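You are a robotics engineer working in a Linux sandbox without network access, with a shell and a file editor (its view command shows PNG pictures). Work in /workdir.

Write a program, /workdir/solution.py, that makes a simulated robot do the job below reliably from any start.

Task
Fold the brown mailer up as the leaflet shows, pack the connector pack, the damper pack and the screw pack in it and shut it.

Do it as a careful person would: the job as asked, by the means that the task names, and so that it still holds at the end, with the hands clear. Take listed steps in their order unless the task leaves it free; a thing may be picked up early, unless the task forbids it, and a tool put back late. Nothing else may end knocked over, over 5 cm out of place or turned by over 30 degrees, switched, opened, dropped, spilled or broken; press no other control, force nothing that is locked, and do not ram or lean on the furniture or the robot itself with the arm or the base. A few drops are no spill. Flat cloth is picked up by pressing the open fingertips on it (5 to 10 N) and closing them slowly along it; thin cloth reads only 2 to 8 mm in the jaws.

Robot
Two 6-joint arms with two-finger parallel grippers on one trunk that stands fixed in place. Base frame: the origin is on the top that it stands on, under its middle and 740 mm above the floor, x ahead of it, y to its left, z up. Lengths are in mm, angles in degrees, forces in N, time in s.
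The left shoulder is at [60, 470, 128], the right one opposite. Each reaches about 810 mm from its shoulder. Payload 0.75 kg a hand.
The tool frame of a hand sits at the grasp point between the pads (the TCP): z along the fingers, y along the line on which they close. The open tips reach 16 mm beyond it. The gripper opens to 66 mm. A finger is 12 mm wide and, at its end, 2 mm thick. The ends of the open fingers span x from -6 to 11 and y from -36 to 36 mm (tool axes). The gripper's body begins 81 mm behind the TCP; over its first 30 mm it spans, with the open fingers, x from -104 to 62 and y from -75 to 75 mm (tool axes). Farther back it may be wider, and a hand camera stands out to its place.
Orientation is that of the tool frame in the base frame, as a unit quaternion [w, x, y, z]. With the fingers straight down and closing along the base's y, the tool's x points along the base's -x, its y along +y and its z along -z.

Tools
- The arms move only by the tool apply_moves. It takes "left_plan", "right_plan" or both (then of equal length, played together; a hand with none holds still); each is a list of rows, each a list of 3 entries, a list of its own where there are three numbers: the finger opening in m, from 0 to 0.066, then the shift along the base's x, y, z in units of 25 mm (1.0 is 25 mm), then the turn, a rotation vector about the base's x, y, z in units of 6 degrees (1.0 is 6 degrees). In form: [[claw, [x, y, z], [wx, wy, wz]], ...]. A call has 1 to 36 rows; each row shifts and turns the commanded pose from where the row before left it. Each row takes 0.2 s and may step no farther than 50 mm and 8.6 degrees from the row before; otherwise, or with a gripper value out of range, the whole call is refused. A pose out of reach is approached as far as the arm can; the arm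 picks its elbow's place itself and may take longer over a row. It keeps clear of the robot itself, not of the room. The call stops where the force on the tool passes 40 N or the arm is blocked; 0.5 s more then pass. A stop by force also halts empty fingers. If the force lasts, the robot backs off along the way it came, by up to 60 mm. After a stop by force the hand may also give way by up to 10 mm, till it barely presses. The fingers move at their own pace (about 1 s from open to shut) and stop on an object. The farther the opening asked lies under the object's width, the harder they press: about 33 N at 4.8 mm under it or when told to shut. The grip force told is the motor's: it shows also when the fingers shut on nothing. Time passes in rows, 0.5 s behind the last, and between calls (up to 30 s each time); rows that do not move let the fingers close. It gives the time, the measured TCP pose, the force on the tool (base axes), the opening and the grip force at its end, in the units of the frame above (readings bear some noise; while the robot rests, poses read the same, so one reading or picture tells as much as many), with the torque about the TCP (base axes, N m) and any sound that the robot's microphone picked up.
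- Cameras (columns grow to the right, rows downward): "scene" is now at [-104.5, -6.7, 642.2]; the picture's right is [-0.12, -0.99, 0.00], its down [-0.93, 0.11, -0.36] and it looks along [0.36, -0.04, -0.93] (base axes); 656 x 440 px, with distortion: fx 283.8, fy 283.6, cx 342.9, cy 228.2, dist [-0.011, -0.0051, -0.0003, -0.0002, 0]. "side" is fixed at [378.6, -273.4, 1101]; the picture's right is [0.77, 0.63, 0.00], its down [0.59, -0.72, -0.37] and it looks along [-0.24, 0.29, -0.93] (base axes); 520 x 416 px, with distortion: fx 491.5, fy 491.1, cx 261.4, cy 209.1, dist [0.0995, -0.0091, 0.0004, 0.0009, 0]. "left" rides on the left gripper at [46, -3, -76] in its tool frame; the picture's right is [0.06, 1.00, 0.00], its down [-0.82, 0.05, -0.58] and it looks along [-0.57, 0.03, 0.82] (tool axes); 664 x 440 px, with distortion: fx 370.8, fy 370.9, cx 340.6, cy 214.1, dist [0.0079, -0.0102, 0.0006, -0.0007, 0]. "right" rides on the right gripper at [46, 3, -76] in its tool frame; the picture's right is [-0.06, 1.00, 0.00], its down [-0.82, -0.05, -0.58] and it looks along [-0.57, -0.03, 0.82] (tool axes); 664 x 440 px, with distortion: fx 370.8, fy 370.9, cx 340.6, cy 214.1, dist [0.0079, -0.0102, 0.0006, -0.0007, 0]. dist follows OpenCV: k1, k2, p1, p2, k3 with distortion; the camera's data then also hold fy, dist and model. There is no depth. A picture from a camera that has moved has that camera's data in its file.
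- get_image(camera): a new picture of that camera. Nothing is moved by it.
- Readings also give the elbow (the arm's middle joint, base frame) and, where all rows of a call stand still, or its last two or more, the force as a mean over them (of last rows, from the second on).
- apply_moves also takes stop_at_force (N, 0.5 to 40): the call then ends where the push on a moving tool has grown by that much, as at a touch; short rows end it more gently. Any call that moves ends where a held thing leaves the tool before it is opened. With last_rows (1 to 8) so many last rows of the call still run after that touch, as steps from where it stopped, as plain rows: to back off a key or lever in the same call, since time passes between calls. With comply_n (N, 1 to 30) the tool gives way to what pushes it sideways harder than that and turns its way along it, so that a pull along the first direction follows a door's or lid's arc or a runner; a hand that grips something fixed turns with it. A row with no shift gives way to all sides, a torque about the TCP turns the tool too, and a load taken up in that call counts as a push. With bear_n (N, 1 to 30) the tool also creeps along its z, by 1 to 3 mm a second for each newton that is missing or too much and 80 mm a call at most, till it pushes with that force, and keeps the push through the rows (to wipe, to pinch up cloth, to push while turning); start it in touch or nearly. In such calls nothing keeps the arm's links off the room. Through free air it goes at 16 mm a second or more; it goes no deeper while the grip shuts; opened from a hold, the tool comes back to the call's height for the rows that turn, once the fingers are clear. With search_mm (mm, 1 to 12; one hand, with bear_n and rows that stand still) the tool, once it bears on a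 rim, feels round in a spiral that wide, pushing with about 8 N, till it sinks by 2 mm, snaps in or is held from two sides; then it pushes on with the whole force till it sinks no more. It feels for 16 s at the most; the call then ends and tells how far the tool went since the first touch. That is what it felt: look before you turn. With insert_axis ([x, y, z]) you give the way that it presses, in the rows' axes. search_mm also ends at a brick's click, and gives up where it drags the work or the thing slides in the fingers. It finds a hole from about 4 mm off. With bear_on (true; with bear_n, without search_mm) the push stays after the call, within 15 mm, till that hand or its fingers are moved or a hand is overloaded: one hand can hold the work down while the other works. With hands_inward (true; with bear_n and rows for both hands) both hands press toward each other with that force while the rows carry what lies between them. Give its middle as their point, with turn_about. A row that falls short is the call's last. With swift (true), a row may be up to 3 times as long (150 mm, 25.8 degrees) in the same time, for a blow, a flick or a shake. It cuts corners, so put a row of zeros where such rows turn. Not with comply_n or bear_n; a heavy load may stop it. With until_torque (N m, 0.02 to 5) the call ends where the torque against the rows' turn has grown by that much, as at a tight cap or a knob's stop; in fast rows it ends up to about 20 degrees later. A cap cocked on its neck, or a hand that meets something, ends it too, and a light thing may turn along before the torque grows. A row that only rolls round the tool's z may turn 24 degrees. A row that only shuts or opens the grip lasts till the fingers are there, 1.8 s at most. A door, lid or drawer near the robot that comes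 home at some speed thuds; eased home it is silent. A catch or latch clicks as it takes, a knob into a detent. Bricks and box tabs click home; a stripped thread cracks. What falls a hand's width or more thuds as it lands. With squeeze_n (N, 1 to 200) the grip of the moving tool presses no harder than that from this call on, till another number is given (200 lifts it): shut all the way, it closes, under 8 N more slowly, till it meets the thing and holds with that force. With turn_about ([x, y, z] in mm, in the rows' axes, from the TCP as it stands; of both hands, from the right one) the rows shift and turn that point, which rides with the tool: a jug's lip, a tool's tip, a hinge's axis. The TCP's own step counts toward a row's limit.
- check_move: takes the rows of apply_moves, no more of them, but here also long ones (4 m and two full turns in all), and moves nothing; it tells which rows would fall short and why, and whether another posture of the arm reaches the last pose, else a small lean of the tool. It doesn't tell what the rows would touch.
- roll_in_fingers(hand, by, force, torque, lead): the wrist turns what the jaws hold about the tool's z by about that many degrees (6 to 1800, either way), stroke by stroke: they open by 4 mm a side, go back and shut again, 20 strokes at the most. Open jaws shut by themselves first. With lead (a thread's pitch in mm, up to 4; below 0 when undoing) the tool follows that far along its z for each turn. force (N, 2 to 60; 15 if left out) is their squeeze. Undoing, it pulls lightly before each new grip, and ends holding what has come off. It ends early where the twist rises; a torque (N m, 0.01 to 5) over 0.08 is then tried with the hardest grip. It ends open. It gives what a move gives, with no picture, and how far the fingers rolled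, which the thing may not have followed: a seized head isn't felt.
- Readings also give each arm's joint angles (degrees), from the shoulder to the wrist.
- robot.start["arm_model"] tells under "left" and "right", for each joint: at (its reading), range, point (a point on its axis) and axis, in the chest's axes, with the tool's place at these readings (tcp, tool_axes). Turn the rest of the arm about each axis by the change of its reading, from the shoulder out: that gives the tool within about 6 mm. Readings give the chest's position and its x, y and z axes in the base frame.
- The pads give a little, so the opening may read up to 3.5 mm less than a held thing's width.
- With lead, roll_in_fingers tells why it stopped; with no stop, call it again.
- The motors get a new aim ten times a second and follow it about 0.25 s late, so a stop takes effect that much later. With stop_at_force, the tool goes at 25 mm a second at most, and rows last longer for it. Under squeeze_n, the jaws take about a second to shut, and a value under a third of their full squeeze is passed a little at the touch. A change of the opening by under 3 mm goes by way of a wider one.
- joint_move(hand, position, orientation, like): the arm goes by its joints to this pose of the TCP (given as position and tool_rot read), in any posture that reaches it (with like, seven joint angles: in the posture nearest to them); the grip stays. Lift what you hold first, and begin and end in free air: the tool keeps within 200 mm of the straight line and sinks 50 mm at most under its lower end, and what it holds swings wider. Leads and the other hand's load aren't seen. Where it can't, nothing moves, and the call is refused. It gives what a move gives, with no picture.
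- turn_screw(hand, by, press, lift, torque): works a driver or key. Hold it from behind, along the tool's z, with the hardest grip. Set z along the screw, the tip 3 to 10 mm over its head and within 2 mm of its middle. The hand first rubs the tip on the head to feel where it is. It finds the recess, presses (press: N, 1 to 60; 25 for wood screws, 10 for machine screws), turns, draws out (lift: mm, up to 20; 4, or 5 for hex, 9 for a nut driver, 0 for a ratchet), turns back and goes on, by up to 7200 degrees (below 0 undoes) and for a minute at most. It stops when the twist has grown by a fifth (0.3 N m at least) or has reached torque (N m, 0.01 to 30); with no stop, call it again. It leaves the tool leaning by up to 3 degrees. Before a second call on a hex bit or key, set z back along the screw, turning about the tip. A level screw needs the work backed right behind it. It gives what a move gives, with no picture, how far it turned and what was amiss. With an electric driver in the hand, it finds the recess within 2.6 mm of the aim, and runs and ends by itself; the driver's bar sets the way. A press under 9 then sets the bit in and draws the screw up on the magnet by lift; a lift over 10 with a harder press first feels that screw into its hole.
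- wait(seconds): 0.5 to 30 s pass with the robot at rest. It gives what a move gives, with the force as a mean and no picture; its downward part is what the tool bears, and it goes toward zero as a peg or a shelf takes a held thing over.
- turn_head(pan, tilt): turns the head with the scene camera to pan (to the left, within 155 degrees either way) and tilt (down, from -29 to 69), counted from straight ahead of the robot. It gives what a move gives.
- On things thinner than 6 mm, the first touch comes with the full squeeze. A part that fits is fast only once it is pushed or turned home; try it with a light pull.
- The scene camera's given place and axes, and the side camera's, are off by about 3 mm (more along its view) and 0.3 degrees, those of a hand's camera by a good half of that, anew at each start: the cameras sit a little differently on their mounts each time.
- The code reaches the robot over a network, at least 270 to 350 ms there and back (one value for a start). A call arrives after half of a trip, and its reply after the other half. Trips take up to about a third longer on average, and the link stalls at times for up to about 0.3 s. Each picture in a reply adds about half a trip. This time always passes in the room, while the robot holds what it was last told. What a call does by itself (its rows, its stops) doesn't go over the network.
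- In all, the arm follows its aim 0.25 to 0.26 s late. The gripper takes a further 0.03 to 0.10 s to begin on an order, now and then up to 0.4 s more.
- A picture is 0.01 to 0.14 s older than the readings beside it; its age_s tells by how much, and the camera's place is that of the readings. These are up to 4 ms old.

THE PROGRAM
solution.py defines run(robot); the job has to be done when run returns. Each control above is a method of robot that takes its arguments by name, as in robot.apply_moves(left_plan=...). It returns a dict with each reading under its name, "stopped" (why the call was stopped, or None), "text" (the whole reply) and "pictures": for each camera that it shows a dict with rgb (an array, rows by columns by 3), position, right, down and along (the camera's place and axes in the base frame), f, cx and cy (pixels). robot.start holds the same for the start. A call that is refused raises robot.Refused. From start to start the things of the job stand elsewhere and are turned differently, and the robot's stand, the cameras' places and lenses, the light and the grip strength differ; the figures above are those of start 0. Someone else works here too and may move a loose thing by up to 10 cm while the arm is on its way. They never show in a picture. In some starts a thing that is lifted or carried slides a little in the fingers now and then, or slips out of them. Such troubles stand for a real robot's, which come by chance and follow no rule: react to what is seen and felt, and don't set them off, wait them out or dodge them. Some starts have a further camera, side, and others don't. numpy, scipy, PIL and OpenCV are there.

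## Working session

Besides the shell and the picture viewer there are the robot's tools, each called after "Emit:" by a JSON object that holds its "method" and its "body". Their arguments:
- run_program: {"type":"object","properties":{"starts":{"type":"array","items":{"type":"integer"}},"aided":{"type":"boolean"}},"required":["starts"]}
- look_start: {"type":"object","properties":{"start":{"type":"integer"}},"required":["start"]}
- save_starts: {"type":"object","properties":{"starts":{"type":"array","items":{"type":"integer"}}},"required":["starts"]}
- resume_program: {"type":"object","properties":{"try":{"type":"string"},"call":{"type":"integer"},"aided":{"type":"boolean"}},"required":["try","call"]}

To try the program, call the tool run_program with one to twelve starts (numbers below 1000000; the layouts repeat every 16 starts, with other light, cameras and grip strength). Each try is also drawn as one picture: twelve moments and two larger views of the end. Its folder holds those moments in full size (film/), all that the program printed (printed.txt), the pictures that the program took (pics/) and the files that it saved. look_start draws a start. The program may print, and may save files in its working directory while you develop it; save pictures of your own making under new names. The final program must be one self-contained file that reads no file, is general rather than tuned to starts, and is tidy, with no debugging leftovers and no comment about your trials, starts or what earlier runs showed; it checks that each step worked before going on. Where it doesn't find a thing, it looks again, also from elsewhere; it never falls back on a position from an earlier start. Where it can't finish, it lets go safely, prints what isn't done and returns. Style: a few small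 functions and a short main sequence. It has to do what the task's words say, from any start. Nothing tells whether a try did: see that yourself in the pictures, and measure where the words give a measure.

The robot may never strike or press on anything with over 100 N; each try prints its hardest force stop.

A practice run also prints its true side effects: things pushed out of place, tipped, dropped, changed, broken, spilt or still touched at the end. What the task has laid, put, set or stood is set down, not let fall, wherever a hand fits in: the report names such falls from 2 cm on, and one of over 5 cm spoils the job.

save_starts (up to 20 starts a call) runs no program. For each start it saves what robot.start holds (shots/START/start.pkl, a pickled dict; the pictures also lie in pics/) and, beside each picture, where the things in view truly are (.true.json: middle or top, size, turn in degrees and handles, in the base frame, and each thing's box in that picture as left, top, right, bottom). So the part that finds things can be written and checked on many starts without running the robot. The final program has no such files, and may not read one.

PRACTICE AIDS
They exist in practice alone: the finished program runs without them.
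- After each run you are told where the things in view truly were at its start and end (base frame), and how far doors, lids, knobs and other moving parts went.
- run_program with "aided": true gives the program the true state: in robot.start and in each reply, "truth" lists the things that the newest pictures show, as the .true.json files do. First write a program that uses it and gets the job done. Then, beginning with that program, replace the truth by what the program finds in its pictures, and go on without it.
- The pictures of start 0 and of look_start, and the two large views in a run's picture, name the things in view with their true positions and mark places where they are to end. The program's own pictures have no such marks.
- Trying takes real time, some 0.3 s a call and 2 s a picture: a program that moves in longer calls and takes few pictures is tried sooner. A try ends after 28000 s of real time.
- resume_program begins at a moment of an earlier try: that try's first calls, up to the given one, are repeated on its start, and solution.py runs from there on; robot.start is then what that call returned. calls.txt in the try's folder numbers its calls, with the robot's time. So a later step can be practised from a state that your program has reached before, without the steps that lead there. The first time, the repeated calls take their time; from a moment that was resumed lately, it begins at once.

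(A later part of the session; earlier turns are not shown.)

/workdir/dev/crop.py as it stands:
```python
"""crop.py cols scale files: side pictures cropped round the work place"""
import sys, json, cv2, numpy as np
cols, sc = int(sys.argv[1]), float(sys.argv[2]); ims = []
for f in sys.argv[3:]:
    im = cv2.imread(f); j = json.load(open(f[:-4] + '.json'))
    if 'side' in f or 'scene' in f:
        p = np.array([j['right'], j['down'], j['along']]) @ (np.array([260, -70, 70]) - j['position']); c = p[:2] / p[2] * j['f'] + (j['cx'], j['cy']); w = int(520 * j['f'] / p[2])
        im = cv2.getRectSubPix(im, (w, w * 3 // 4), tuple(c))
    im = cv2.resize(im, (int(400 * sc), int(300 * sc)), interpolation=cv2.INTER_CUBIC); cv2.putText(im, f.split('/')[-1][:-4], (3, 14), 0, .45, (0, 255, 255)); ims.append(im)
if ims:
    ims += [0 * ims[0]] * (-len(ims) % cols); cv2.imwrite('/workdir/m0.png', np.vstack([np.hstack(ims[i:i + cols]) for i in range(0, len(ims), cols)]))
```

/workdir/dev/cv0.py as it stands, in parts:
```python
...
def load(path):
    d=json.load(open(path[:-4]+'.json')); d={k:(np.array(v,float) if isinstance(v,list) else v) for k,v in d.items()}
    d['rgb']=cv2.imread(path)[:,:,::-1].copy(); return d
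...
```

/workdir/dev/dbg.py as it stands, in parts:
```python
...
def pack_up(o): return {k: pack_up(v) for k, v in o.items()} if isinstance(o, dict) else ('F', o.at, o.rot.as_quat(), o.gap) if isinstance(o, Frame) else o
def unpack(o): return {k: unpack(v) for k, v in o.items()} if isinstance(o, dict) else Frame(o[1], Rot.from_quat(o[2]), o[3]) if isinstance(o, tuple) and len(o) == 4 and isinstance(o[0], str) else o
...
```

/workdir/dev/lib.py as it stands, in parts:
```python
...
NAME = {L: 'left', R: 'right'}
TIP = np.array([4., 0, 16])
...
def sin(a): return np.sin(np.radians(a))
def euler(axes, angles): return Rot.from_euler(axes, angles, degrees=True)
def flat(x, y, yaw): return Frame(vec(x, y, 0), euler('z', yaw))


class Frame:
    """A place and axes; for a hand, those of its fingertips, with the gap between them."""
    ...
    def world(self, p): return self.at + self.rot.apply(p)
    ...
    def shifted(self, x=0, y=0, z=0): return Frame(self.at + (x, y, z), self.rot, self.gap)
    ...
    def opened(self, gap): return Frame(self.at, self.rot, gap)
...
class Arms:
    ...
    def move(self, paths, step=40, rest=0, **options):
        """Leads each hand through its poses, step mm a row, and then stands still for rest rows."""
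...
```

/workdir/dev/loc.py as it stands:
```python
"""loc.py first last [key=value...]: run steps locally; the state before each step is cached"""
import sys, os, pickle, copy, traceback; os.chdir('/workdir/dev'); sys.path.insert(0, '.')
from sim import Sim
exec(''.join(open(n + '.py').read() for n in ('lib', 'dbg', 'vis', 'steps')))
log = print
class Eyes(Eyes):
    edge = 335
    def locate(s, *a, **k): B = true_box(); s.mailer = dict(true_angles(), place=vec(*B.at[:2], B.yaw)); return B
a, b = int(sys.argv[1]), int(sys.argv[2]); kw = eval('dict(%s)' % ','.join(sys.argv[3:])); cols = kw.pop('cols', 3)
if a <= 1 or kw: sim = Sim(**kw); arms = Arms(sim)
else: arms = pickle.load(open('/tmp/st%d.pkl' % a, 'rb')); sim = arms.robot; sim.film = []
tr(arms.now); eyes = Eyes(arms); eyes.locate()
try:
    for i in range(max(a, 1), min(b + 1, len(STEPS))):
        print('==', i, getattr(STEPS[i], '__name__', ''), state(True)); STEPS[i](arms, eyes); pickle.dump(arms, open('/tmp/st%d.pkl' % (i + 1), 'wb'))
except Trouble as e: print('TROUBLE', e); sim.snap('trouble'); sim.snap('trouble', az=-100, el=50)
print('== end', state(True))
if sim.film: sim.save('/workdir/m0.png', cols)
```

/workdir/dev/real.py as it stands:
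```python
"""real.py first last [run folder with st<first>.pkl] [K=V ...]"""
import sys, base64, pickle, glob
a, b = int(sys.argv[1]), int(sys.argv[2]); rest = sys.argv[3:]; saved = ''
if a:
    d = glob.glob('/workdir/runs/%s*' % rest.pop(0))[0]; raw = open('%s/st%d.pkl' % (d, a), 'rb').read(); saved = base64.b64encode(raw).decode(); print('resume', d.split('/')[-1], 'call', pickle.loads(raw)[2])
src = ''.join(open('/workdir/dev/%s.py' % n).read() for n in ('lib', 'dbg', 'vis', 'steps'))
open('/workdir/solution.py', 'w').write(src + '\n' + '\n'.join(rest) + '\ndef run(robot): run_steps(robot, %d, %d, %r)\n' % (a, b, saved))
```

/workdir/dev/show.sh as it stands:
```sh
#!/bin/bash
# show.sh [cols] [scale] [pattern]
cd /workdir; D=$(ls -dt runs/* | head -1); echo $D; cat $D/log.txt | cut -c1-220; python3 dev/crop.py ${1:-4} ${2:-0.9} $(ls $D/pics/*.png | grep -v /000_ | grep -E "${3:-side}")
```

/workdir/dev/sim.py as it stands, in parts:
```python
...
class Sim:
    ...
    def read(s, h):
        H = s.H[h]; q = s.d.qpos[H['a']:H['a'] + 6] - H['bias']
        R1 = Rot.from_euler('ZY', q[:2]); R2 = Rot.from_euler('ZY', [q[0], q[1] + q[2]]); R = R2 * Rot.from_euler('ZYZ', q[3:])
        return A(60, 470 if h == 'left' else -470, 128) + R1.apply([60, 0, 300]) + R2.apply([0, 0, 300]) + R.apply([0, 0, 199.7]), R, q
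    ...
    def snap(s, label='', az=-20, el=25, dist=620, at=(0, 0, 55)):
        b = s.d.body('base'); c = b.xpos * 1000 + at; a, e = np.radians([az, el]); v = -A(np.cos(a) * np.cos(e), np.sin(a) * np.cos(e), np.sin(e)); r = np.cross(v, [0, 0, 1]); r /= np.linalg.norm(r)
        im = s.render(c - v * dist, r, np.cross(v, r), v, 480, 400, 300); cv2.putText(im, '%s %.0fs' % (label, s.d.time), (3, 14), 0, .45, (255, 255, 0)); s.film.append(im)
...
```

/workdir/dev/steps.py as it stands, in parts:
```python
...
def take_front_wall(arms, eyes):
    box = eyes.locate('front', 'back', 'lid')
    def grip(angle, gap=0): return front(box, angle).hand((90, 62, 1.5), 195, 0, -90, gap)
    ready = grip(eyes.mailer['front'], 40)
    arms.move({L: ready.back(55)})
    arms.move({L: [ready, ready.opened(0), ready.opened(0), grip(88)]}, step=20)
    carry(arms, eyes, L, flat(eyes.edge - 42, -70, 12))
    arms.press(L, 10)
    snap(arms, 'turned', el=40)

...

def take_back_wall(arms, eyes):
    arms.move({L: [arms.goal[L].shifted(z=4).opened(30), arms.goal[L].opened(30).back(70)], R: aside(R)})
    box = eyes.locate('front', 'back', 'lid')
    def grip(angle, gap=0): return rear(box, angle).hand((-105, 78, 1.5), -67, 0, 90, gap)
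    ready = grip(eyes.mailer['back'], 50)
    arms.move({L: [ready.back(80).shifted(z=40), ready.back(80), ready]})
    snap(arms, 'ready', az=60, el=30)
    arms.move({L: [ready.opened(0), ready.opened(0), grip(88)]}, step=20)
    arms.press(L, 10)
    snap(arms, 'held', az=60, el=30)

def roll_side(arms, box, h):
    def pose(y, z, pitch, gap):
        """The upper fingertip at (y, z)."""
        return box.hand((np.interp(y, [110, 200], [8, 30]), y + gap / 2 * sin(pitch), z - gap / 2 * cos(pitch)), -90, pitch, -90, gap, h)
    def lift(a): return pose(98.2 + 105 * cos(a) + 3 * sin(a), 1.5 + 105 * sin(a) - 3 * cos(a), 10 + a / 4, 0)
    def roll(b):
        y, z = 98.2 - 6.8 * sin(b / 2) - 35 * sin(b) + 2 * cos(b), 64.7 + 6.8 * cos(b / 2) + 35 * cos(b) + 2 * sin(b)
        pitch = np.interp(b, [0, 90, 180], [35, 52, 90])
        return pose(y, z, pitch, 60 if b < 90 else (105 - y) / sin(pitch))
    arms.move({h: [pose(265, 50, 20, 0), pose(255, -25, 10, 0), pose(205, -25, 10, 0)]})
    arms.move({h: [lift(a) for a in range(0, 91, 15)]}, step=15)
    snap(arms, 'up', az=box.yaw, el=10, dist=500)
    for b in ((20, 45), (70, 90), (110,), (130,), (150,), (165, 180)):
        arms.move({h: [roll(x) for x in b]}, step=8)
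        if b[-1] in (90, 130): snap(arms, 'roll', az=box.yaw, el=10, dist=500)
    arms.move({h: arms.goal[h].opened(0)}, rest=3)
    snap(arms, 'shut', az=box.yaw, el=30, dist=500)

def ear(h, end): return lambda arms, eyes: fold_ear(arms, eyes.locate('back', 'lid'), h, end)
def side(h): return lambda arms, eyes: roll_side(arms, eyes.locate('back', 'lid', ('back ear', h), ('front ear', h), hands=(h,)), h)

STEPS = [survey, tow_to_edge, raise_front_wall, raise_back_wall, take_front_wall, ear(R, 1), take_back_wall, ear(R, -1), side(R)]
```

View /workdir/m0.png

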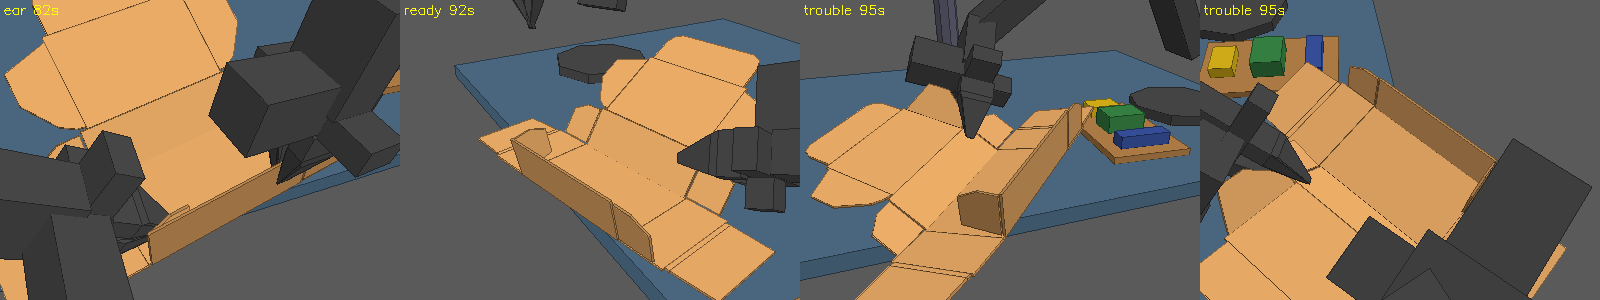

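```bash
cd /workdir/dev; python3 - <<'E'
s=open('steps.py').read()
s=s.replace("flat(eyes.edge - 42, -70, 12)","flat(eyes.edge - 60, -60, 20)")
a=s.index('def take_back_wall'); b=s.index('def roll_side'); s=s[:a]+s[b:]
s=s.replace('''def ear(h, end)''','''def seat(arms, eyes, h=R):
    top = arms.goal[h]
    arms.move({h: top.shifted(z=12).opened(24)})
    arms.move({h: top.shifted(z=12)}, squeeze_n=6, rest=3)
    for z in (4, -4, -12):
        arms.move({h: top.shifted(z=z)}, step=4)
    snap(arms, 'seated', az=20, el=30, dist=400)

def ear(h, end)''')
s=s.replace("ear(R, 1), take_back_wall, ear(R, -1), side(R)]","ear(R, -1), ear(R, 1), side(R), seat]")
open('steps.py','w').write(s)
E
python3 loc.py 1 4 | tail -1; python3 loc.py 5 8 cols=4 | cut -c1-200; cp ../runs/020_start6/st6.pkl ../runs/020_start6/st7.pkl; python3 real.py 7 8 020_start6
```

```text
== end bw=56 fw=87 lid=-25 box=275,-60,1/20/0
== 5 <lambda> bw=56 fw=87 lid=-25 box=275,-60,1/20/0
75 r(-94 -132 20) e(0 0 0) r0 F(-2 -3 4) g0 | 
79 r(-21 -98 19) e(-1 -1 -1) r0 F(-5 -3 3) g0 | Rbe=90 bw=74 box=277,-60,1/21/0
81 r(-36 -59 20) e(3 -2 0) r1 F(0 -2 1) g0 | Rbe=148 bw=63 box=273,-59,2/19/0
84 r(-17 -177 82) e(0 0 0) r0 F(0 1 -3) g0 | Rbe=79 box=275,-59,1/20/0
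== 6 <lambda> Rbe=79 bw=63 fw=87 lid=-25 box=275,-59,1/20/0
86 r(94 -131 20) e(0 0 0) r0 F(7 -1 -1) g0 | box=275,-60,1/20/0
90 r(25 -102 20) e(3 -4 0) r1 F(4 -2 0) g0 | Rfe=85 bw=61 box=272,-59,1/19/0
92 r(40 -59 20) e(1 -2 0) r0 F(-3 -3 2) g0 | Rfe=163 box=276,-58,1/21/0
95 r(16 -175 82) e(0 0 0) r0 F(0 2 -2) g0 | Rfe=87 box=276,-59,2/20/0
== 7 <lambda> Rbe=79 Rfe=87 bw=61 fw=87 lid=-25 box=276,-59,2/20/0
97 r(32 -206 -23) e(1 -1 2) r0 F(2 -1 -1) g0 | box=275,-59,2/20/0
101 r(17 -106 106) e(2 -3 0) r1 F(2 -2 -1) g0 | Rbe=87 Rfe=89 Riw=3 Row=85 Rwt=4 box=270,-59,1/19/0
103 r(16 -97 76) e(2 -3 0) r0 F(-1 -3 0) g60 | Rbe=92 Riw=9 Row=90 Rwt=27 box=272,-59,1/19/0
105 r(16 -83 57) e(3 -1 3) r1 F(-3 -2 4) g59 | Rbe=97 Riw=24 Rwt=57
106 r(16 -83 49) e(3 0 3) r1 F(-2 -2 6) g53 | Riw=51 Rwt=53
107 r(16 -85 43) e(3 1 5) r1 F(-2 -2 5) g44 | Rbe=92 Riw=76 Rwt=48
109 r(16 -86 40) e(3 4 7) r1 F(-2 1 7) g34 | Rbe=89 Riw=94 Row=88 Rwt=44
110 r(15 -92 36) e(3 7 6) r2 F(-1 2 7) g17 | Riw=122 Rwt=42 box=272,-59,1/20/0
112 r(14 -96 32) e(3 2 3) r1 F(3 18 2) g7 | Rbe=91 Riw=132 Row=90 Rwt=48 box=273,-59,2/20/0
== 8 seat Rbe=91 Rfe=89 Riw=132 Row=90 Rwt=48 bw=62 fw=87 lid=-25 box=273,-59,2/20/0
113 r(15 -87 42) e(-1 7 1) r1 F(0 3 -3) g25 | Low=2 Rbe=89 Riw=113 Rwt=38 box=270,-65,4/20/2
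115 r(15 -86 45) e(0 7 4) r1 F(1 3 -1) g25 | box=271,-65,5/20/2
116 r(15 -89 38) e(1 6 5) r1 F(0 3 10) g23 | Low=0 Riw=116 box=271,-63,2/20/0
117 r(15 -90 36) e(2 6 10) r1 F(-1 2 14) g22 | Riw=118 box=272,-62,1/20/0
119 r(16 -91 30) e(3 5 12) r1 F(-2 0 16) g18 | Riw=122 Rwt=43
== end Rbe=89 Rfe=90 Riw=122 Row=89 Rwt=43 bw=63 fw=87 lid=-25 box=272,-62,1/20/0
resume 020_start6 call 71
```

Emit:
{"method": "resume_program", "body": {"try": "020_start6", "call": 71, "aided": true}}

```text
start 6: the program ran to its end; ended at 163 s after 15 calls; force stops 1, the hardest at 40 N; side effects: spares box front is still touched; spares box left roll is still touched; spares box left inner is still touched; picture: runs/021_start6/film.png
truly, at the start (base frame, mm): brown mailer middle [165.0, -93.0, 2.0], turned 75.0 degrees; connector pack middle [130.0, 284.0, 28.0], turned 84.0 degrees; brown mailer inside top [161.0, -92.0, 3.0], turned 75.0 degrees; damper pack middle [209.0, 277.0, 23.0], turned 89.0 degrees; screw pack middle [52.0, 291.0, 22.0], turned 79.0 degrees; parts board middle [127.0, 284.0, 6.0], turned 85.0 degrees; brown mailer left front ear middle [219.0, -234.0, 2.0], turned to -0.0 degrees (shut 90.0, open 0.0); brown mailer left inner wall middle [112.0, -285.0, 2.0], turned to 0.0 degrees (shut 90.0, open 0.0); brown mailer left wall top middle [121.0, -252.0, 2.0], turned to 0.0 degrees (shut 90.0, open 0.0); brown mailer left outer wall middle [130.0, -219.0, 2.0], turned to -0.0 degrees (shut 90.0, open 0.0); brown mailer right inner wall middle [218.0, 99.0, 2.0], turned to 0.0 degrees (shut 90.0, open 0.0); brown mailer front wall middle [252.0, -117.0, 2.0], turned to 0.0 degrees (shut 90.0, open 0.0); brown mailer right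 wall top middle [209.0, 66.0, 2.0], turned to 0.0 degrees (shut 90.0, open 0.0)
truly, at the end (base frame, mm): brown mailer middle [274.0, -47.0, 2.0], turned 115.0 degrees; connector pack middle [130.0, 284.0, 28.0], turned 84.0 degrees; brown mailer inside top [270.0, -49.0, 3.0], turned 115.0 degrees; damper pack middle [209.0, 277.0, 23.0], turned 89.0 degrees; screw pack middle [52.0, 291.0, 22.0], turned 79.0 degrees; brown mailer left wall top middle [315.0, -134.0, 68.0], turned to 27.0 degrees (shut 90.0, open 0.0); brown mailer left inner wall middle [301.0, -106.0, 63.0], turned to 77.1 degrees (shut 90.0, open 0.0); brown mailer left outer wall middle [316.0, -136.0, 33.0], turned to 90.6 degrees (shut 90.0, open 0.0); brown mailer front wall middle [329.0, -22.0, 33.0], turned to 86.9 degrees (shut 90.0, open 0.0); brown mailer right front ear middle [277.0, 88.0, 32.0], turned to -1.0 degrees (shut 90.0, open 0.0); brown mailer left back ear middle [268.0, -154.0, 41.0], turned to 93.4 degrees (shut 90.0, open 0.0); brown mailer right outer wall middle [218.0, 70.0, 2.0], turned to 0.4 degrees (shut 90.0, open 0.0); brown mailer right wall top middle [203.0, 102.0, 2.0], turned to 0.1 degrees (shut 90.0, open 0.0); brown mailer back wall middle [206.0, -79.0, 29.0], turned to 61.1 degrees (shut 90.0, open 0.0); brown mailer left lid wing middle [203.0, -203.0, 99.0], turned to 0.2 degrees (shut 90.0, open 0.0); brown mailer right back ear middle [155.0, 31.0, 28.0], turned to -0.7 degrees (shut 90.0, open 0.0)
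truly, parts that move: brown mailer left front ear turns from 90 (shut) to 0 (open) degrees: -0 at the start, -4.1 to 168.6 on the way, 97.5 at the end; brown mailer left inner wall turns from 90 (shut) to 0 (open) degrees: 0 at the start, 0 to 90.4 on the way, 77.1 at the end; brown mailer left wall top turns from 90 (shut) to 0 (open) degrees: 0 at the start, 0 to 43.1 on the way, 27 at the end; brown mailer left outer wall turns from 90 (shut) to 0 (open) degrees: -0 at the start, -1.5 to 92.9 on the way, 90.6 at the end; brown mailer right inner wall turns from 90 (shut) to 0 (open) degrees: 0 at the start, 0 to 0.1 on the way, 0.1 at the end; brown mailer front wall turns from 90 (shut) to 0 (open) degrees: 0 at the start, 0 to 138.7 on the way, 86.9 at the end; brown mailer right wall top turns from 90 (shut) to 0 (open) degrees: 0 at the start, 0 to 0.1 on the way, 0.1 at the end; brown mailer right outer wall turns from 90 (shut) to 0 (open) degrees: -0 at the start, -0.8 to 0.5 on the way, 0.4 at the end
```

```bash
cd /workdir; dev/show.sh 3 1.3
```

```text
runs/021_start6
== 7 <lambda> call 71 Rbe=72 Rfe=85 bw=49 fw=87 lid=-15 box=273,-48,2/25/0
  see 0 [273.8 -49.3  25.2] err [ 0.8 -1.3  0.2] bw 49(49) lid -16(-15) Rbe 75(72) Rfe 93(85) q 0.94 0.51
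142 r(29 -206 -27) e(-2 0 -2) r1 F(3 0 -3) g0 | 
146 r(12 -106 103) e(1 -3 -3) r1 F(4 -1 -1) g0 | Rbe=84 Rfe=89 Riw=6 Row=83 Rwt=6 box=272,-48,2/24/0
  # up 
149 r(13 -98 75) e(2 -4 -1) r0 F(-1 -2 0) g60 | Rbe=94 Riw=14 Row=90 Rwt=23
151 r(12 -86 58) e(3 -2 5) r1 F(-4 -4 7) g60 | Rbe=101 Rfe=97 Riw=35 Rwt=43 bw=55 box=272,-48,2/25/0
  # roll 
153 r(13 -84 57) e(3 0 12) r2 F(-10 -6 18) g54 | Rfe=148 Riw=60 Row=92 Rwt=27
154 r(13 -81 60) e(4 5 22) r3 F(-16 -10 32) g45 | Rfe=167 Riw=69 Rwt=22 bw=57
  # roll box=273,-48,2/25/0
157 r(13 -79 63) e(4 11 29) r4 F(-12 -4 34) g37 | Rfe=169 Riw=77 Rwt=18
159 r(13 -79 65) e(4 19 36) r5 F(-11 -1 35) g33 | Rfe=161 Riw=90 Rwt=8 bw=59
   !! stops so far: 1, the hardest at 40 N | stopped in row 1 (right hand): the force on the tool passed its limit at 40 N (the readings are from after the stop); the commanded pose is now the measured one
163 r(14 -83 66) e(6 16 36) r5 F(-1 -1 1) g40 | Rbe=88 Rfe=107 Riw=75 Row=87 Rwt=28 bw=61
TROUBLE a move was cut short
  #  Rbe=93 Rfe=98 Riw=77 Row=91 box=274,-47,2/25/0
== end call 86 Rbe=93 Rfe=98 Riw=77 Row=91 Rwt=27 bw=61 fw=87 lid=-15 box=274,-47,2/25/0
```

View /workdir/m0.png

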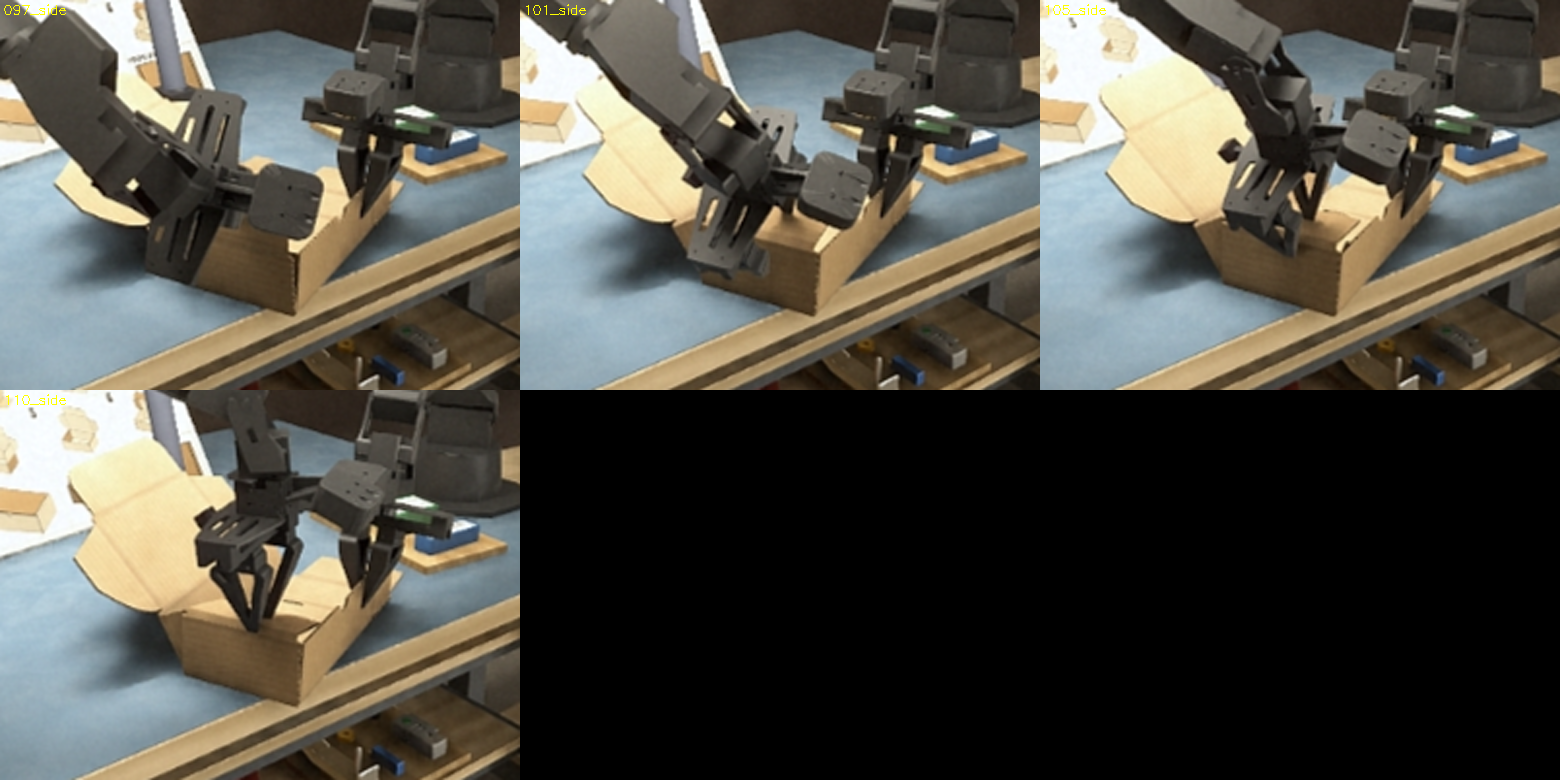

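```bash
cd /workdir/dev; python3 - <<'E'
s=open('steps.py').read()
s=s.replace('''        pitch = np.interp(b, [0, 90, 180], [35, 52, 90])
        return pose(y, z, pitch, 60 if b < 90 else (105 - y) / sin(pitch))''','''        pitch, lean = np.interp(b, [0, 90, 180], [35, 52, 90]), np.interp(b, [0, 80, 130, 180], [4, 12, 12, 0])
        return pose(y + lean, z, pitch, 60 if b < 90 else (105 - y - lean / 2) / sin(pitch))''')
s=s.replace("for a in range(0, 91, 15)]","for a in range(0, 86, 17)]")
s=s.replace('''    arms.move({h: top.shifted(z=12).opened(24)})
    arms.move({h: top.shifted(z=12)}, squeeze_n=6, rest=3)
    for z in (4, -4, -12):''','''    for z in (-5, -10, -15):''')
open('steps.py','w').write(s)
E
python3 loc.py 7 8 cols=4 | cut -c1-200; python3 real.py 7 8 020_start6
```

```text
== 7 <lambda> Rbe=79 Rfe=87 bw=61 fw=87 lid=-25 box=276,-59,2/20/0
97 r(32 -206 -23) e(1 -1 2) r0 F(2 -1 -1) g0 | box=275,-59,2/20/0
101 r(17 -115 105) e(2 -3 0) r1 F(5 -1 -1) g0 | Rbe=84 Rfe=89 Riw=3 Row=80 Rwt=3 box=271,-59,2/19/0
104 r(15 -106 78) e(2 -3 3) r0 F(-1 -4 0) g60 | Rbe=91 Riw=8 Row=90 Rwt=16 box=272,-58,1/19/0
105 r(16 -92 60) e(3 1 5) r1 F(-2 -3 5) g52 | Rbe=93 Riw=18 Row=88 Rwt=58
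107 r(16 -91 52) e(3 2 5) r1 F(-2 -2 7) g46 | Riw=52 Rwt=55
108 r(16 -92 47) e(3 4 7) r1 F(-1 -1 7) g38 | Rbe=89 Riw=82 Rwt=48
109 r(16 -87 42) e(3 8 8) r2 F(-1 4 6) g30 | Riw=101 Rwt=40 box=272,-59,1/19/0
110 r(15 -92 37) e(3 6 7) r2 F(-1 1 8) g17 | Riw=122 Rwt=42 box=272,-59,1/20/0
112 r(15 -96 33) e(4 2 3) r1 F(0 9 5) g7 | Riw=131 Row=90 Rwt=49 box=273,-59,2/20/0
== 8 seat Rbe=90 Rfe=89 Riw=131 Row=90 Rwt=49 bw=62 fw=87 lid=-24 box=273,-59,2/20/0
113 r(14 -96 29) e(5 2 5) r1 F(2 -10 10) g6 | Riw=133 box=274,-59,2/20/0
115 r(15 -97 25) e(4 2 6) r1 F(1 -8 11) g6 | Riw=131 box=273,-59,1/20/0
116 r(15 -96 22) e(5 2 8) r1 F(1 -12 14) g6 | box=274,-59,2/20/0
== end Rbe=90 Rfe=89 Riw=131 Row=89 Rwt=50 bw=62 fw=87 lid=-25 box=274,-59,2/20/0
resume 020_start6 call 71
```

Emit:
{"method": "resume_program", "body": {"try": "020_start6", "call": 71, "aided": true}}

```text
start 6: the program ran to its end; ended at 159 s after 14 calls; force stops 1, the hardest at 40 N; side effects: spares box front is still touched; spares box left inner is still touched; picture: runs/022_start6/film.png
truly, at the start (base frame, mm): brown mailer middle [165.0, -93.0, 2.0], turned 75.0 degrees; connector pack middle [130.0, 284.0, 28.0], turned 84.0 degrees; brown mailer inside top [161.0, -92.0, 3.0], turned 75.0 degrees; damper pack middle [209.0, 277.0, 23.0], turned 89.0 degrees; screw pack middle [52.0, 291.0, 22.0], turned 79.0 degrees; parts board middle [127.0, 284.0, 6.0], turned 85.0 degrees; brown mailer left front ear middle [219.0, -234.0, 2.0], turned to -0.0 degrees (shut 90.0, open 0.0); brown mailer left inner wall middle [112.0, -285.0, 2.0], turned to 0.0 degrees (shut 90.0, open 0.0); brown mailer left wall top middle [121.0, -252.0, 2.0], turned to 0.0 degrees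 (shut 90.0, open 0.0); brown mailer left outer wall middle [130.0, -219.0, 2.0], turned to -0.0 degrees (shut 90.0, open 0.0); brown mailer right inner wall middle [218.0, 99.0, 2.0], turned to 0.0 degrees (shut 90.0, open 0.0); brown mailer front wall middle [252.0, -117.0, 2.0], turned to 0.0 degrees (shut 90.0, open 0.0); brown mailer right wall top middle [209.0, 66.0, 2.0], turned to 0.0 degrees (shut 90.0, open 0.0)
truly, at the end (base frame, mm): brown mailer middle [274.0, -47.0, 2.0], turned 115.0 degrees; connector pack middle [130.0, 284.0, 28.0], turned 84.0 degrees; brown mailer inside top [270.0, -49.0, 3.0], turned 115.0 degrees; damper pack middle [209.0, 277.0, 23.0], turned 89.0 degrees; screw pack middle [52.0, 291.0, 22.0], turned 79.0 degrees; brown mailer left wall top middle [314.0, -133.0, 67.0], turned to 35.5 degrees (shut 90.0, open 0.0); brown mailer left inner wall middle [300.0, -103.0, 69.0], turned to 55.3 degrees (shut 90.0, open 0.0); brown mailer left outer wall middle [315.0, -136.0, 33.0], turned to 91.1 degrees (shut 90.0, open 0.0); brown mailer left front ear middle [342.0, -109.0, 33.0], turned to 112.2 degrees (shut 90.0, open 0.0); brown mailer front wall middle [329.0, -22.0, 33.0], turned to 87.1 degrees (shut 90.0, open 0.0); brown mailer right front ear middle [278.0, 88.0, 32.0], turned to -1.0 degrees (shut 90.0, open 0.0); brown mailer left back ear middle [263.0, -151.0, 41.0], turned to 102.3 degrees (shut 90.0, open 0.0); brown mailer right outer wall middle [219.0, 71.0, 2.0], turned to 0.5 degrees (shut 90.0, open 0.0); brown mailer right wall top middle [204.0, 102.0, 2.0], turned to 0.1 degrees (shut 90.0, open 0.0); brown mailer back wall middle [205.0, -79.0, 28.0], turned to 58.0 degrees (shut 90.0, open 0.0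); brown mailer right back ear middle [154.0, 31.0, 27.0], turned to -0.7 degrees (shut 90.0, open 0.0)
truly, parts that move: brown mailer left front ear turns from 90 (shut) to 0 (open) degrees: -0 at the start, -0 to 161.7 on the way, 112.2 at the end; brown mailer left inner wall turns from 90 (shut) to 0 (open) degrees: 0 at the start, 0 to 61.3 on the way, 55.3 at the end; brown mailer left wall top turns from 90 (shut) to 0 (open) degrees: 0 at the start, 0 to 54.3 on the way, 35.5 at the end; brown mailer left outer wall turns from 90 (shut) to 0 (open) degrees: -0 at the start, -0 to 92.8 on the way, 91.1 at the end; brown mailer right inner wall turns from 90 (shut) to 0 (open) degrees: 0 at the start, 0 to 0.1 on the way, 0.1 at the end; brown mailer front wall turns from 90 (shut) to 0 (open) degrees: 0 at the start, 0 to 87.1 on the way, 87.1 at the end; brown mailer right wall top turns from 90 (shut) to 0 (open) degrees: 0 at the start, 0 to 0.1 on the way, 0.1 at the end; brown mailer right front ear turns from 90 (shut) to 0 (open) degrees: -1 at the start, -1 to -1 on the way, -1 at the end
```

```bash
cd /workdir; dev/show.sh 5 1
```

```text
runs/022_start6
== 7 <lambda> call 71 Rbe=72 Rfe=85 bw=49 fw=87 lid=-15 box=273,-48,2/25/0
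  see 0 [273.7 -49.2  25.2] err [ 0.7 -1.2  0.2] bw 49(49) lid -16(-15) Rbe 75(72) Rfe 93(85) q 0.94 0.49
142 r(29 -206 -27) e(-2 0 -2) r1 F(3 0 -3) g0 | 
147 r(13 -116 102) e(1 -4 -3) r1 F(5 -1 -1) g0 | Rbe=80 Rfe=88 Riw=6 Row=77 Rwt=6 box=272,-48,2/24/0
  # up 
150 r(12 -107 74) e(1 -4 -1) r0 F(-1 -2 0) g60 | Rbe=92 Rfe=90 Riw=12 Row=90 Rwt=14
151 r(14 -92 61) e(2 0 5) r1 F(-4 -4 9) g53 | Rbe=101 Riw=14 Rwt=54 bw=55
  # roll 
153 r(14 -90 61) e(3 2 14) r2 F(-8 -4 18) g48 | Rfe=129 Riw=42 Row=92 Rwt=40
155 r(13 -87 63) e(3 8 23) r3 F(-14 -7 35) g39 | Rbe=103 Rfe=162 Riw=57 Rwt=30 box=272,-48,2/25/0
  # roll 
156 r(14 -85 66) e(4 11 32) r4 F(-15 -6 33) g31 | Rfe=157 Riw=61 bw=57
   !! stops so far: 1, the hardest at 40 N | stopped in row 2 (right hand): the force on the tool passed its limit at 40 N (the readings are from after the stop); the commanded pose is now the measured one
158 r(14 -85 69) e(6 13 39) r9 F(1 -1 7) g30 | Rfe=119 Riw=56 Rwt=35 box=273,-48,2/25/0
TROUBLE a move was cut short
  #  Rfe=115 box=273,-47,2/25/0
== end call 85 Rbe=102 Rfe=115 Riw=56 Row=91 Rwt=35 bw=58 fw=87 lid=-15 box=273,-47,2/25/0
```

```bash
cd /workdir/dev; python3 - <<'E'
exec(open('lib.py').read()+open('dbg.py').read())
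A,E,n,T=pickle.load(open('../runs/018_start6/st6.pkl','rb')); A=unpack(A)
for h in NAME:
    s=A['sent'][h]; r=s.rot*euler('y',-.9); A['sent'][h]=Frame(s.world(-TIP)+(1,0,5)+r.apply(TIP),r,s.gap)
A['lead']={h:np.zeros(6) for h in NAME}
A['goal'][L]=A['goal'][L].shifted(*A['trim'][L])
pickle.dump((pack_up(A),E,n,T),open('../runs/018_start6/st7.pkl','wb'))
E
sed -i 's/\[4, 12, 12, 0\]/[0, 3, 5, 0]/; s/for a in range(0, 86, 17)\]/for a in range(0, 91, 15)]/' steps.py;  python3 real.py 7 8 018_start6
```

```text
resume 018_start6 call 99
```

Emit:
{"method": "resume_program", "body": {"try": "018_start6", "call": 99, "aided": true}}

```text
start 6: the program ran to its end; ended at 195 s after 17 calls; force stops 1, the hardest at 42 N; side effects: spares box front is still touched; spares box left side is still touched; spares box left inner is still touched; picture: runs/023_start6/film.png
truly, at the start (base frame, mm): brown mailer middle [165.0, -93.0, 2.0], turned 75.0 degrees; connector pack middle [130.0, 284.0, 28.0], turned 84.0 degrees; brown mailer inside top [161.0, -92.0, 3.0], turned 75.0 degrees; damper pack middle [209.0, 277.0, 23.0], turned 89.0 degrees; screw pack middle [52.0, 291.0, 22.0], turned 79.0 degrees; parts board middle [127.0, 284.0, 6.0], turned 85.0 degrees; brown mailer left front ear middle [219.0, -234.0, 2.0], turned to -0.0 degrees (shut 90.0, open 0.0); brown mailer left inner wall middle [112.0, -285.0, 2.0], turned to 0.0 degrees (shut 90.0, open 0.0); brown mailer left wall top middle [121.0, -252.0, 2.0], turned to 0.0 degrees (shut 90.0, open 0.0); brown mailer left outer wall middle [130.0, -219.0, 2.0], turned to -0.0 degrees (shut 90.0, open 0.0); brown mailer right inner wall middle [218.0, 99.0, 2.0], turned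 to 0.0 degrees (shut 90.0, open 0.0); brown mailer front wall middle [252.0, -117.0, 2.0], turned to 0.0 degrees (shut 90.0, open 0.0); brown mailer right wall top middle [209.0, 66.0, 2.0], turned to 0.0 degrees (shut 90.0, open 0.0)
truly, at the end (base frame, mm): brown mailer middle [271.0, -52.0, 2.0], turned 114.0 degrees; connector pack middle [130.0, 284.0, 28.0], turned 84.0 degrees; brown mailer inside top [267.0, -54.0, 3.0], turned 114.0 degrees; damper pack middle [209.0, 277.0, 23.0], turned 89.0 degrees; screw pack middle [52.0, 291.0, 22.0], turned 79.0 degrees; brown mailer left wall top middle [311.0, -141.0, 68.0], turned to 17.8 degrees (shut 90.0, open 0.0); brown mailer left inner wall middle [300.0, -117.0, 54.0], turned to 106.7 degrees (shut 90.0, open 0.0); brown mailer left outer wall middle [311.0, -142.0, 33.0], turned to 89.5 degrees (shut 90.0, open 0.0); brown mailer right front ear middle [276.0, 83.0, 32.0], turned to -1.0 degrees (shut 90.0, open 0.0); brown mailer front wall middle [326.0, -27.0, 33.0], turned to 87.3 degrees (shut 90.0, open 0.0); brown mailer left back ear middle [267.0, -158.0, 40.0], turned to 89.3 degrees (shut 90.0, open 0.0); brown mailer right outer wall middle [217.0, 66.0, 2.0], turned to 0.6 degrees (shut 90.0, open 0.0); brown mailer back wall middle [206.0, -82.0, 31.0], turned to 66.6 degrees (shut 90.0, open 0.0); brown mailer right wall top middle [203.0, 98.0, 2.0], turned to 0.0 degrees (shut 90.0, open 0.0); brown mailer right back ear middle [152.0, 27.0, 27.0], turned to -11.5 degrees (shut 90.0, open 0.0); brown mailer left lid wing middle [198.0, -206.0, 95.0], turned to 0.4 degrees (shut 90.0, open 0.0)
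truly, parts that move: brown mailer left front ear turns from 90 (shut) to 0 (open) degrees: -0 at the start, -1 to 163.7 on the way, 89.5 at the end; brown mailer left inner wall turns from 90 (shut) to 0 (open) degrees: 0 at the start, 0 to 106.7 on the way, 106.7 at the end; brown mailer left wall top turns from 90 (shut) to 0 (open) degrees: 0 at the start, 0 to 55.6 on the way, 17.8 at the end; brown mailer left outer wall turns from 90 (shut) to 0 (open) degrees: -0 at the start, -1.1 to 90.4 on the way, 89.5 at the end; brown mailer right inner wall turns from 90 (shut) to 0 (open) degrees: 0 at the start, 0 to 0 on the way, -0 at the end; brown mailer front wall turns from 90 (shut) to 0 (open) degrees: 0 at the start, 0 to 87.8 on the way, 87.3 at the end; brown mailer right wall top turns from 90 (shut) to 0 (open) degrees: 0 at the start, 0 to 0 on the way, 0 at the end; brown mailer back wall turns from 90 (shut) to 0 (open) degrees: -0 at the start, -0 to 147.9 on the way, 66.6 at the end
```

```bash
cd /workdir; dev/show.sh 5 1
```

```text
runs/023_start6
== 7 <lambda> call 99 Lbe=-12 Rbe=79 Rfe=87 bw=66 fw=87 lid=-28 box=273,-52,2/26/0
  see 0 [274.  -53.6  25.9] err [ 1.  -1.6 -0.1] bw 66(66) lid -29(-28) Rbe 79(79) Rfe 96(87) q 0.93 0.44
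175 r(27 -205 -26) e(-2 2 -1) r1 F(2 -1 -2) g0 | 
179 r(14 -105 106) e(-1 -1 -1) r1 F(4 -1 -1) g0 | Rbe=86 Rfe=89 Riw=6 Row=83 Rwt=6 box=270,-52,2/24/0
  # up 
182 r(15 -100 76) e(0 -3 1) r1 F(-1 -1 1) g60 | Rbe=92 Riw=13 Row=90 Rwt=20
184 r(15 -85 60) e(2 2 6) r1 F(-3 -1 4) g58 | Rbe=100 Riw=19 Rwt=56
  # roll 
186 r(15 -85 50) e(1 3 4) r1 F(1 1 4) g51 | Rbe=96 Riw=63 Rwt=41
187 r(16 -84 47) e(2 7 8) r1 F(-2 2 11) g42 | Rbe=93 Riw=86 Rwt=31
  # roll Riw=89 Rwt=29
189 r(16 -84 49) e(2 10 16) r2 F(-4 -1 17) g34 | Rbe=90 Riw=99 Rwt=24
190 r(16 -85 52) e(2 15 22) r3 F(-7 0 23) g31 | Riw=105 Rwt=20
192 r(15 -85 52) e(2 15 22) r3 F(-6 0 22) g31 | box=271,-52,2/24/0
  # shut 
== 8 seat call 114 Lbe=-12 Rbe=89 Rfe=90 Riw=106 Row=89 Rwt=19 bw=66 fw=87 lid=-28 box=271,-52,2/24/0
   !! stops so far: 1, the hardest at 42 N | stopped in row 2 (right hand): the force on the tool passed its limit at 42 N (the readings are from after the stop); the commanded pose is now the measured one
194 r(15 -84 52) e(2 15 28) r4 F(-1 -2 4) g31 | 
TROUBLE a move was cut short
  #  
== end call 116 Lbe=-12 Rbe=90 Rfe=90 Riw=106 Row=90 Rwt=18 bw=67 fw=87 lid=-28 box=271,-52,2/24/0
```

```bash
cd /workdir/dev; python3 real.py 7 7 018_start6 '
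def test(arms, eyes):
    g = arms.goal[L]
    arms.robot.wait(seconds=20)
    arms.move({L: [g.shifted(z=5), g.shifted(z=8).opened(40)], R: aside(R)}, rest=5)
    arms.move({L: arms.goal[L]}, rest=20)
    arms.move({L: arms.goal[L].opened(0)}, rest=5)
    eyes.locate()
    carry(arms, eyes, L, flat(0, 0, 30).carry(flat(150, 20, 0)))
    snap(arms)
    for x in (125, 110, 100, 92):
        carry(arms, eyes, L, flat(0, 0, 30).carry(flat(x, 20, 0)))
        snap(arms)
    eyes.look()
STEPS[7] = test'
```

```text
resume 018_start6 call 99
```

Emit:
{"method": "resume_program", "body": {"try": "018_start6", "call": 99, "aided": true}}

```text
start 6: the program ran to its end; ended at 221 s after 16 calls; force stops 0; side effects: sp board was pushed out of place; spares box front is still touched; spares box back is still touched; picture: runs/024_start6/film.png
truly, at the start (base frame, mm): brown mailer middle [165.0, -93.0, 2.0], turned 75.0 degrees; connector pack middle [130.0, 284.0, 28.0], turned 84.0 degrees; brown mailer inside top [161.0, -92.0, 3.0], turned 75.0 degrees; damper pack middle [209.0, 277.0, 23.0], turned 89.0 degrees; screw pack middle [52.0, 291.0, 22.0], turned 79.0 degrees; parts board middle [127.0, 284.0, 6.0], turned 85.0 degrees; brown mailer left front ear middle [219.0, -234.0, 2.0], turned to -0.0 degrees (shut 90.0, open 0.0); brown mailer left inner wall middle [112.0, -285.0, 2.0], turned to 0.0 degrees (shut 90.0, open 0.0); brown mailer left wall top middle [121.0, -252.0, 2.0], turned to 0.0 degrees (shut 90.0, open 0.0); brown mailer left outer wall middle [130.0, -219.0, 2.0], turned to -0.0 degrees (shut 90.0, open 0.0); brown mailer right inner wall middle [218.0, 99.0, 2.0], turned to 0.0 degrees (shut 90.0, open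 0.0); brown mailer front wall middle [252.0, -117.0, 2.0], turned to 0.0 degrees (shut 90.0, open 0.0); brown mailer right wall top middle [209.0, 66.0, 2.0], turned to 0.0 degrees (shut 90.0, open 0.0)
truly, at the end (base frame, mm): brown mailer middle [84.0, 70.0, 2.0], turned 122.0 degrees; connector pack middle [154.0, 347.0, 28.0], turned 81.0 degrees; brown mailer inside top [81.0, 68.0, 3.0], turned 122.0 degrees; damper pack middle [232.0, 335.0, 23.0], turned 86.0 degrees; screw pack middle [74.0, 356.0, 22.0], turned 76.0 degrees; brown mailer right front ear middle [70.0, 204.0, 32.0], turned to -0.9 degrees (shut 90.0, open 0.0); brown mailer front wall middle [133.0, 101.0, 33.0], turned to 92.3 degrees (shut 90.0, open 0.0); brown mailer right outer wall middle [15.0, 181.0, 2.0], turned to 0.5 degrees (shut 90.0, open 0.0); brown mailer right wall top middle [-3.0, 210.0, 2.0], turned to 0.0 degrees (shut 90.0, open 0.0); brown mailer back wall middle [35.0, 40.0, 33.0], turned to 92.3 degrees (shut 90.0, open 0.0); brown mailer right back ear middle [-33.0, 140.0, 32.0], turned to -10.8 degrees (shut 90.0, open 0.0); brown mailer right lid wing middle [-40.0, 123.0, 119.0], turned to 0.5 degrees (shut 90.0, open 0.0); brown mailer lid middle [18.0, 29.0, 118.0], turned to -24.0 degrees (shut 90.0, open 0.0); brown mailer right inner wall middle [-21.0, 239.0, 2.0], turned to -0.0 degrees (shut 90.0, open 0.0); brown mailer left front ear middle [162.0, 5.0, 31.0], turned to 86.7 degrees (shut 90.0, open 0.0); brown mailer left back ear middle [109.0, -32.0, 31.0], turned to 79.0 degrees (shut 90.0, open 0.0)
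truly, parts that move: brown mailer left front ear turns from 90 (shut) to 0 (open) degrees: -0 at the start, -0 to 87 on the way, 86.7 at the end; brown mailer left inner wall turns from 90 (shut) to 0 (open) degrees: 0 at the start, 0 to 0 on the way, -0 at the end; brown mailer left wall top turns from 90 (shut) to 0 (open) degrees: 0 at the start, 0 to 0 on the way, -0 at the end; brown mailer left outer wall turns from 90 (shut) to 0 (open) degrees: -0 at the start, -0 to -0 on the way, 0 at the end; brown mailer right inner wall turns from 90 (shut) to 0 (open) degrees: 0 at the start, 0 to 0 on the way, -0 at the end; brown mailer front wall turns from 90 (shut) to 0 (open) degrees: 0 at the start, 0 to 92.3 on the way, 92.3 at the end; brown mailer right wall top turns from 90 (shut) to 0 (open) degrees: 0 at the start, 0 to 0 on the way, 0 at the end; brown mailer right front ear turns from 90 (shut) to 0 (open) degrees: -1 at the start, -1 to -0.9 on the way, -0.9 at the end
```

```bash
cd /workdir; dev/show.sh 4 1.1 'side|scene'
```

```text
runs/024_start6
== 7 test call 99 Lbe=-12 Rbe=79 Rfe=87 bw=66 fw=87 lid=-28 box=273,-52,2/26/0
197 l(61 60 46) e(0 0 3) r0 F(0 1 0) g40 r(-67 -199 171) e(0 0 1) r0 F(3 1 0) g0 | fw=78
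202 l(61 60 48) e(0 -1 5) r0 F(-1 0 -1) g40 | 
206 l(60 59 48) e(0 -1 5) r0 F(0 1 1) g2 | fw=86 box=272,-51,2/25/0
  see 0 [271.5 -54.1  25.4] err [-0.5 -3.1  0.4] q 0.93
209 l(64 60 47) e(0 -6 4) r4 F(1 -3 13) g8 | bw=74 fw=83 box=161,87,2/55/0
  #  
212 l(63 60 47) e(2 -6 4) r4 F(4 0 11) g8 | bw=82 fw=85 box=142,78,2/56/0
  #  
214 l(59 61 47) e(0 -2 4) r1 F(2 6 16) g2 | bw=88 fw=89 lid=-23 box=89,73,2/30/0
  #  
217 l(57 60 47) e(2 -3 4) r1 F(5 5 19) g3 | bw=92 fw=92 box=85,70,2/31/0
  #  
220 l(57 61 47) e(8 -1 4) r1 F(10 10 20) g3 | box=84,70,2/32/0
  #  
== end call 115 Lbe=-11 Rbe=79 Rfe=87 bw=92 fw=92 lid=-24 box=84,70,2/32/0
```

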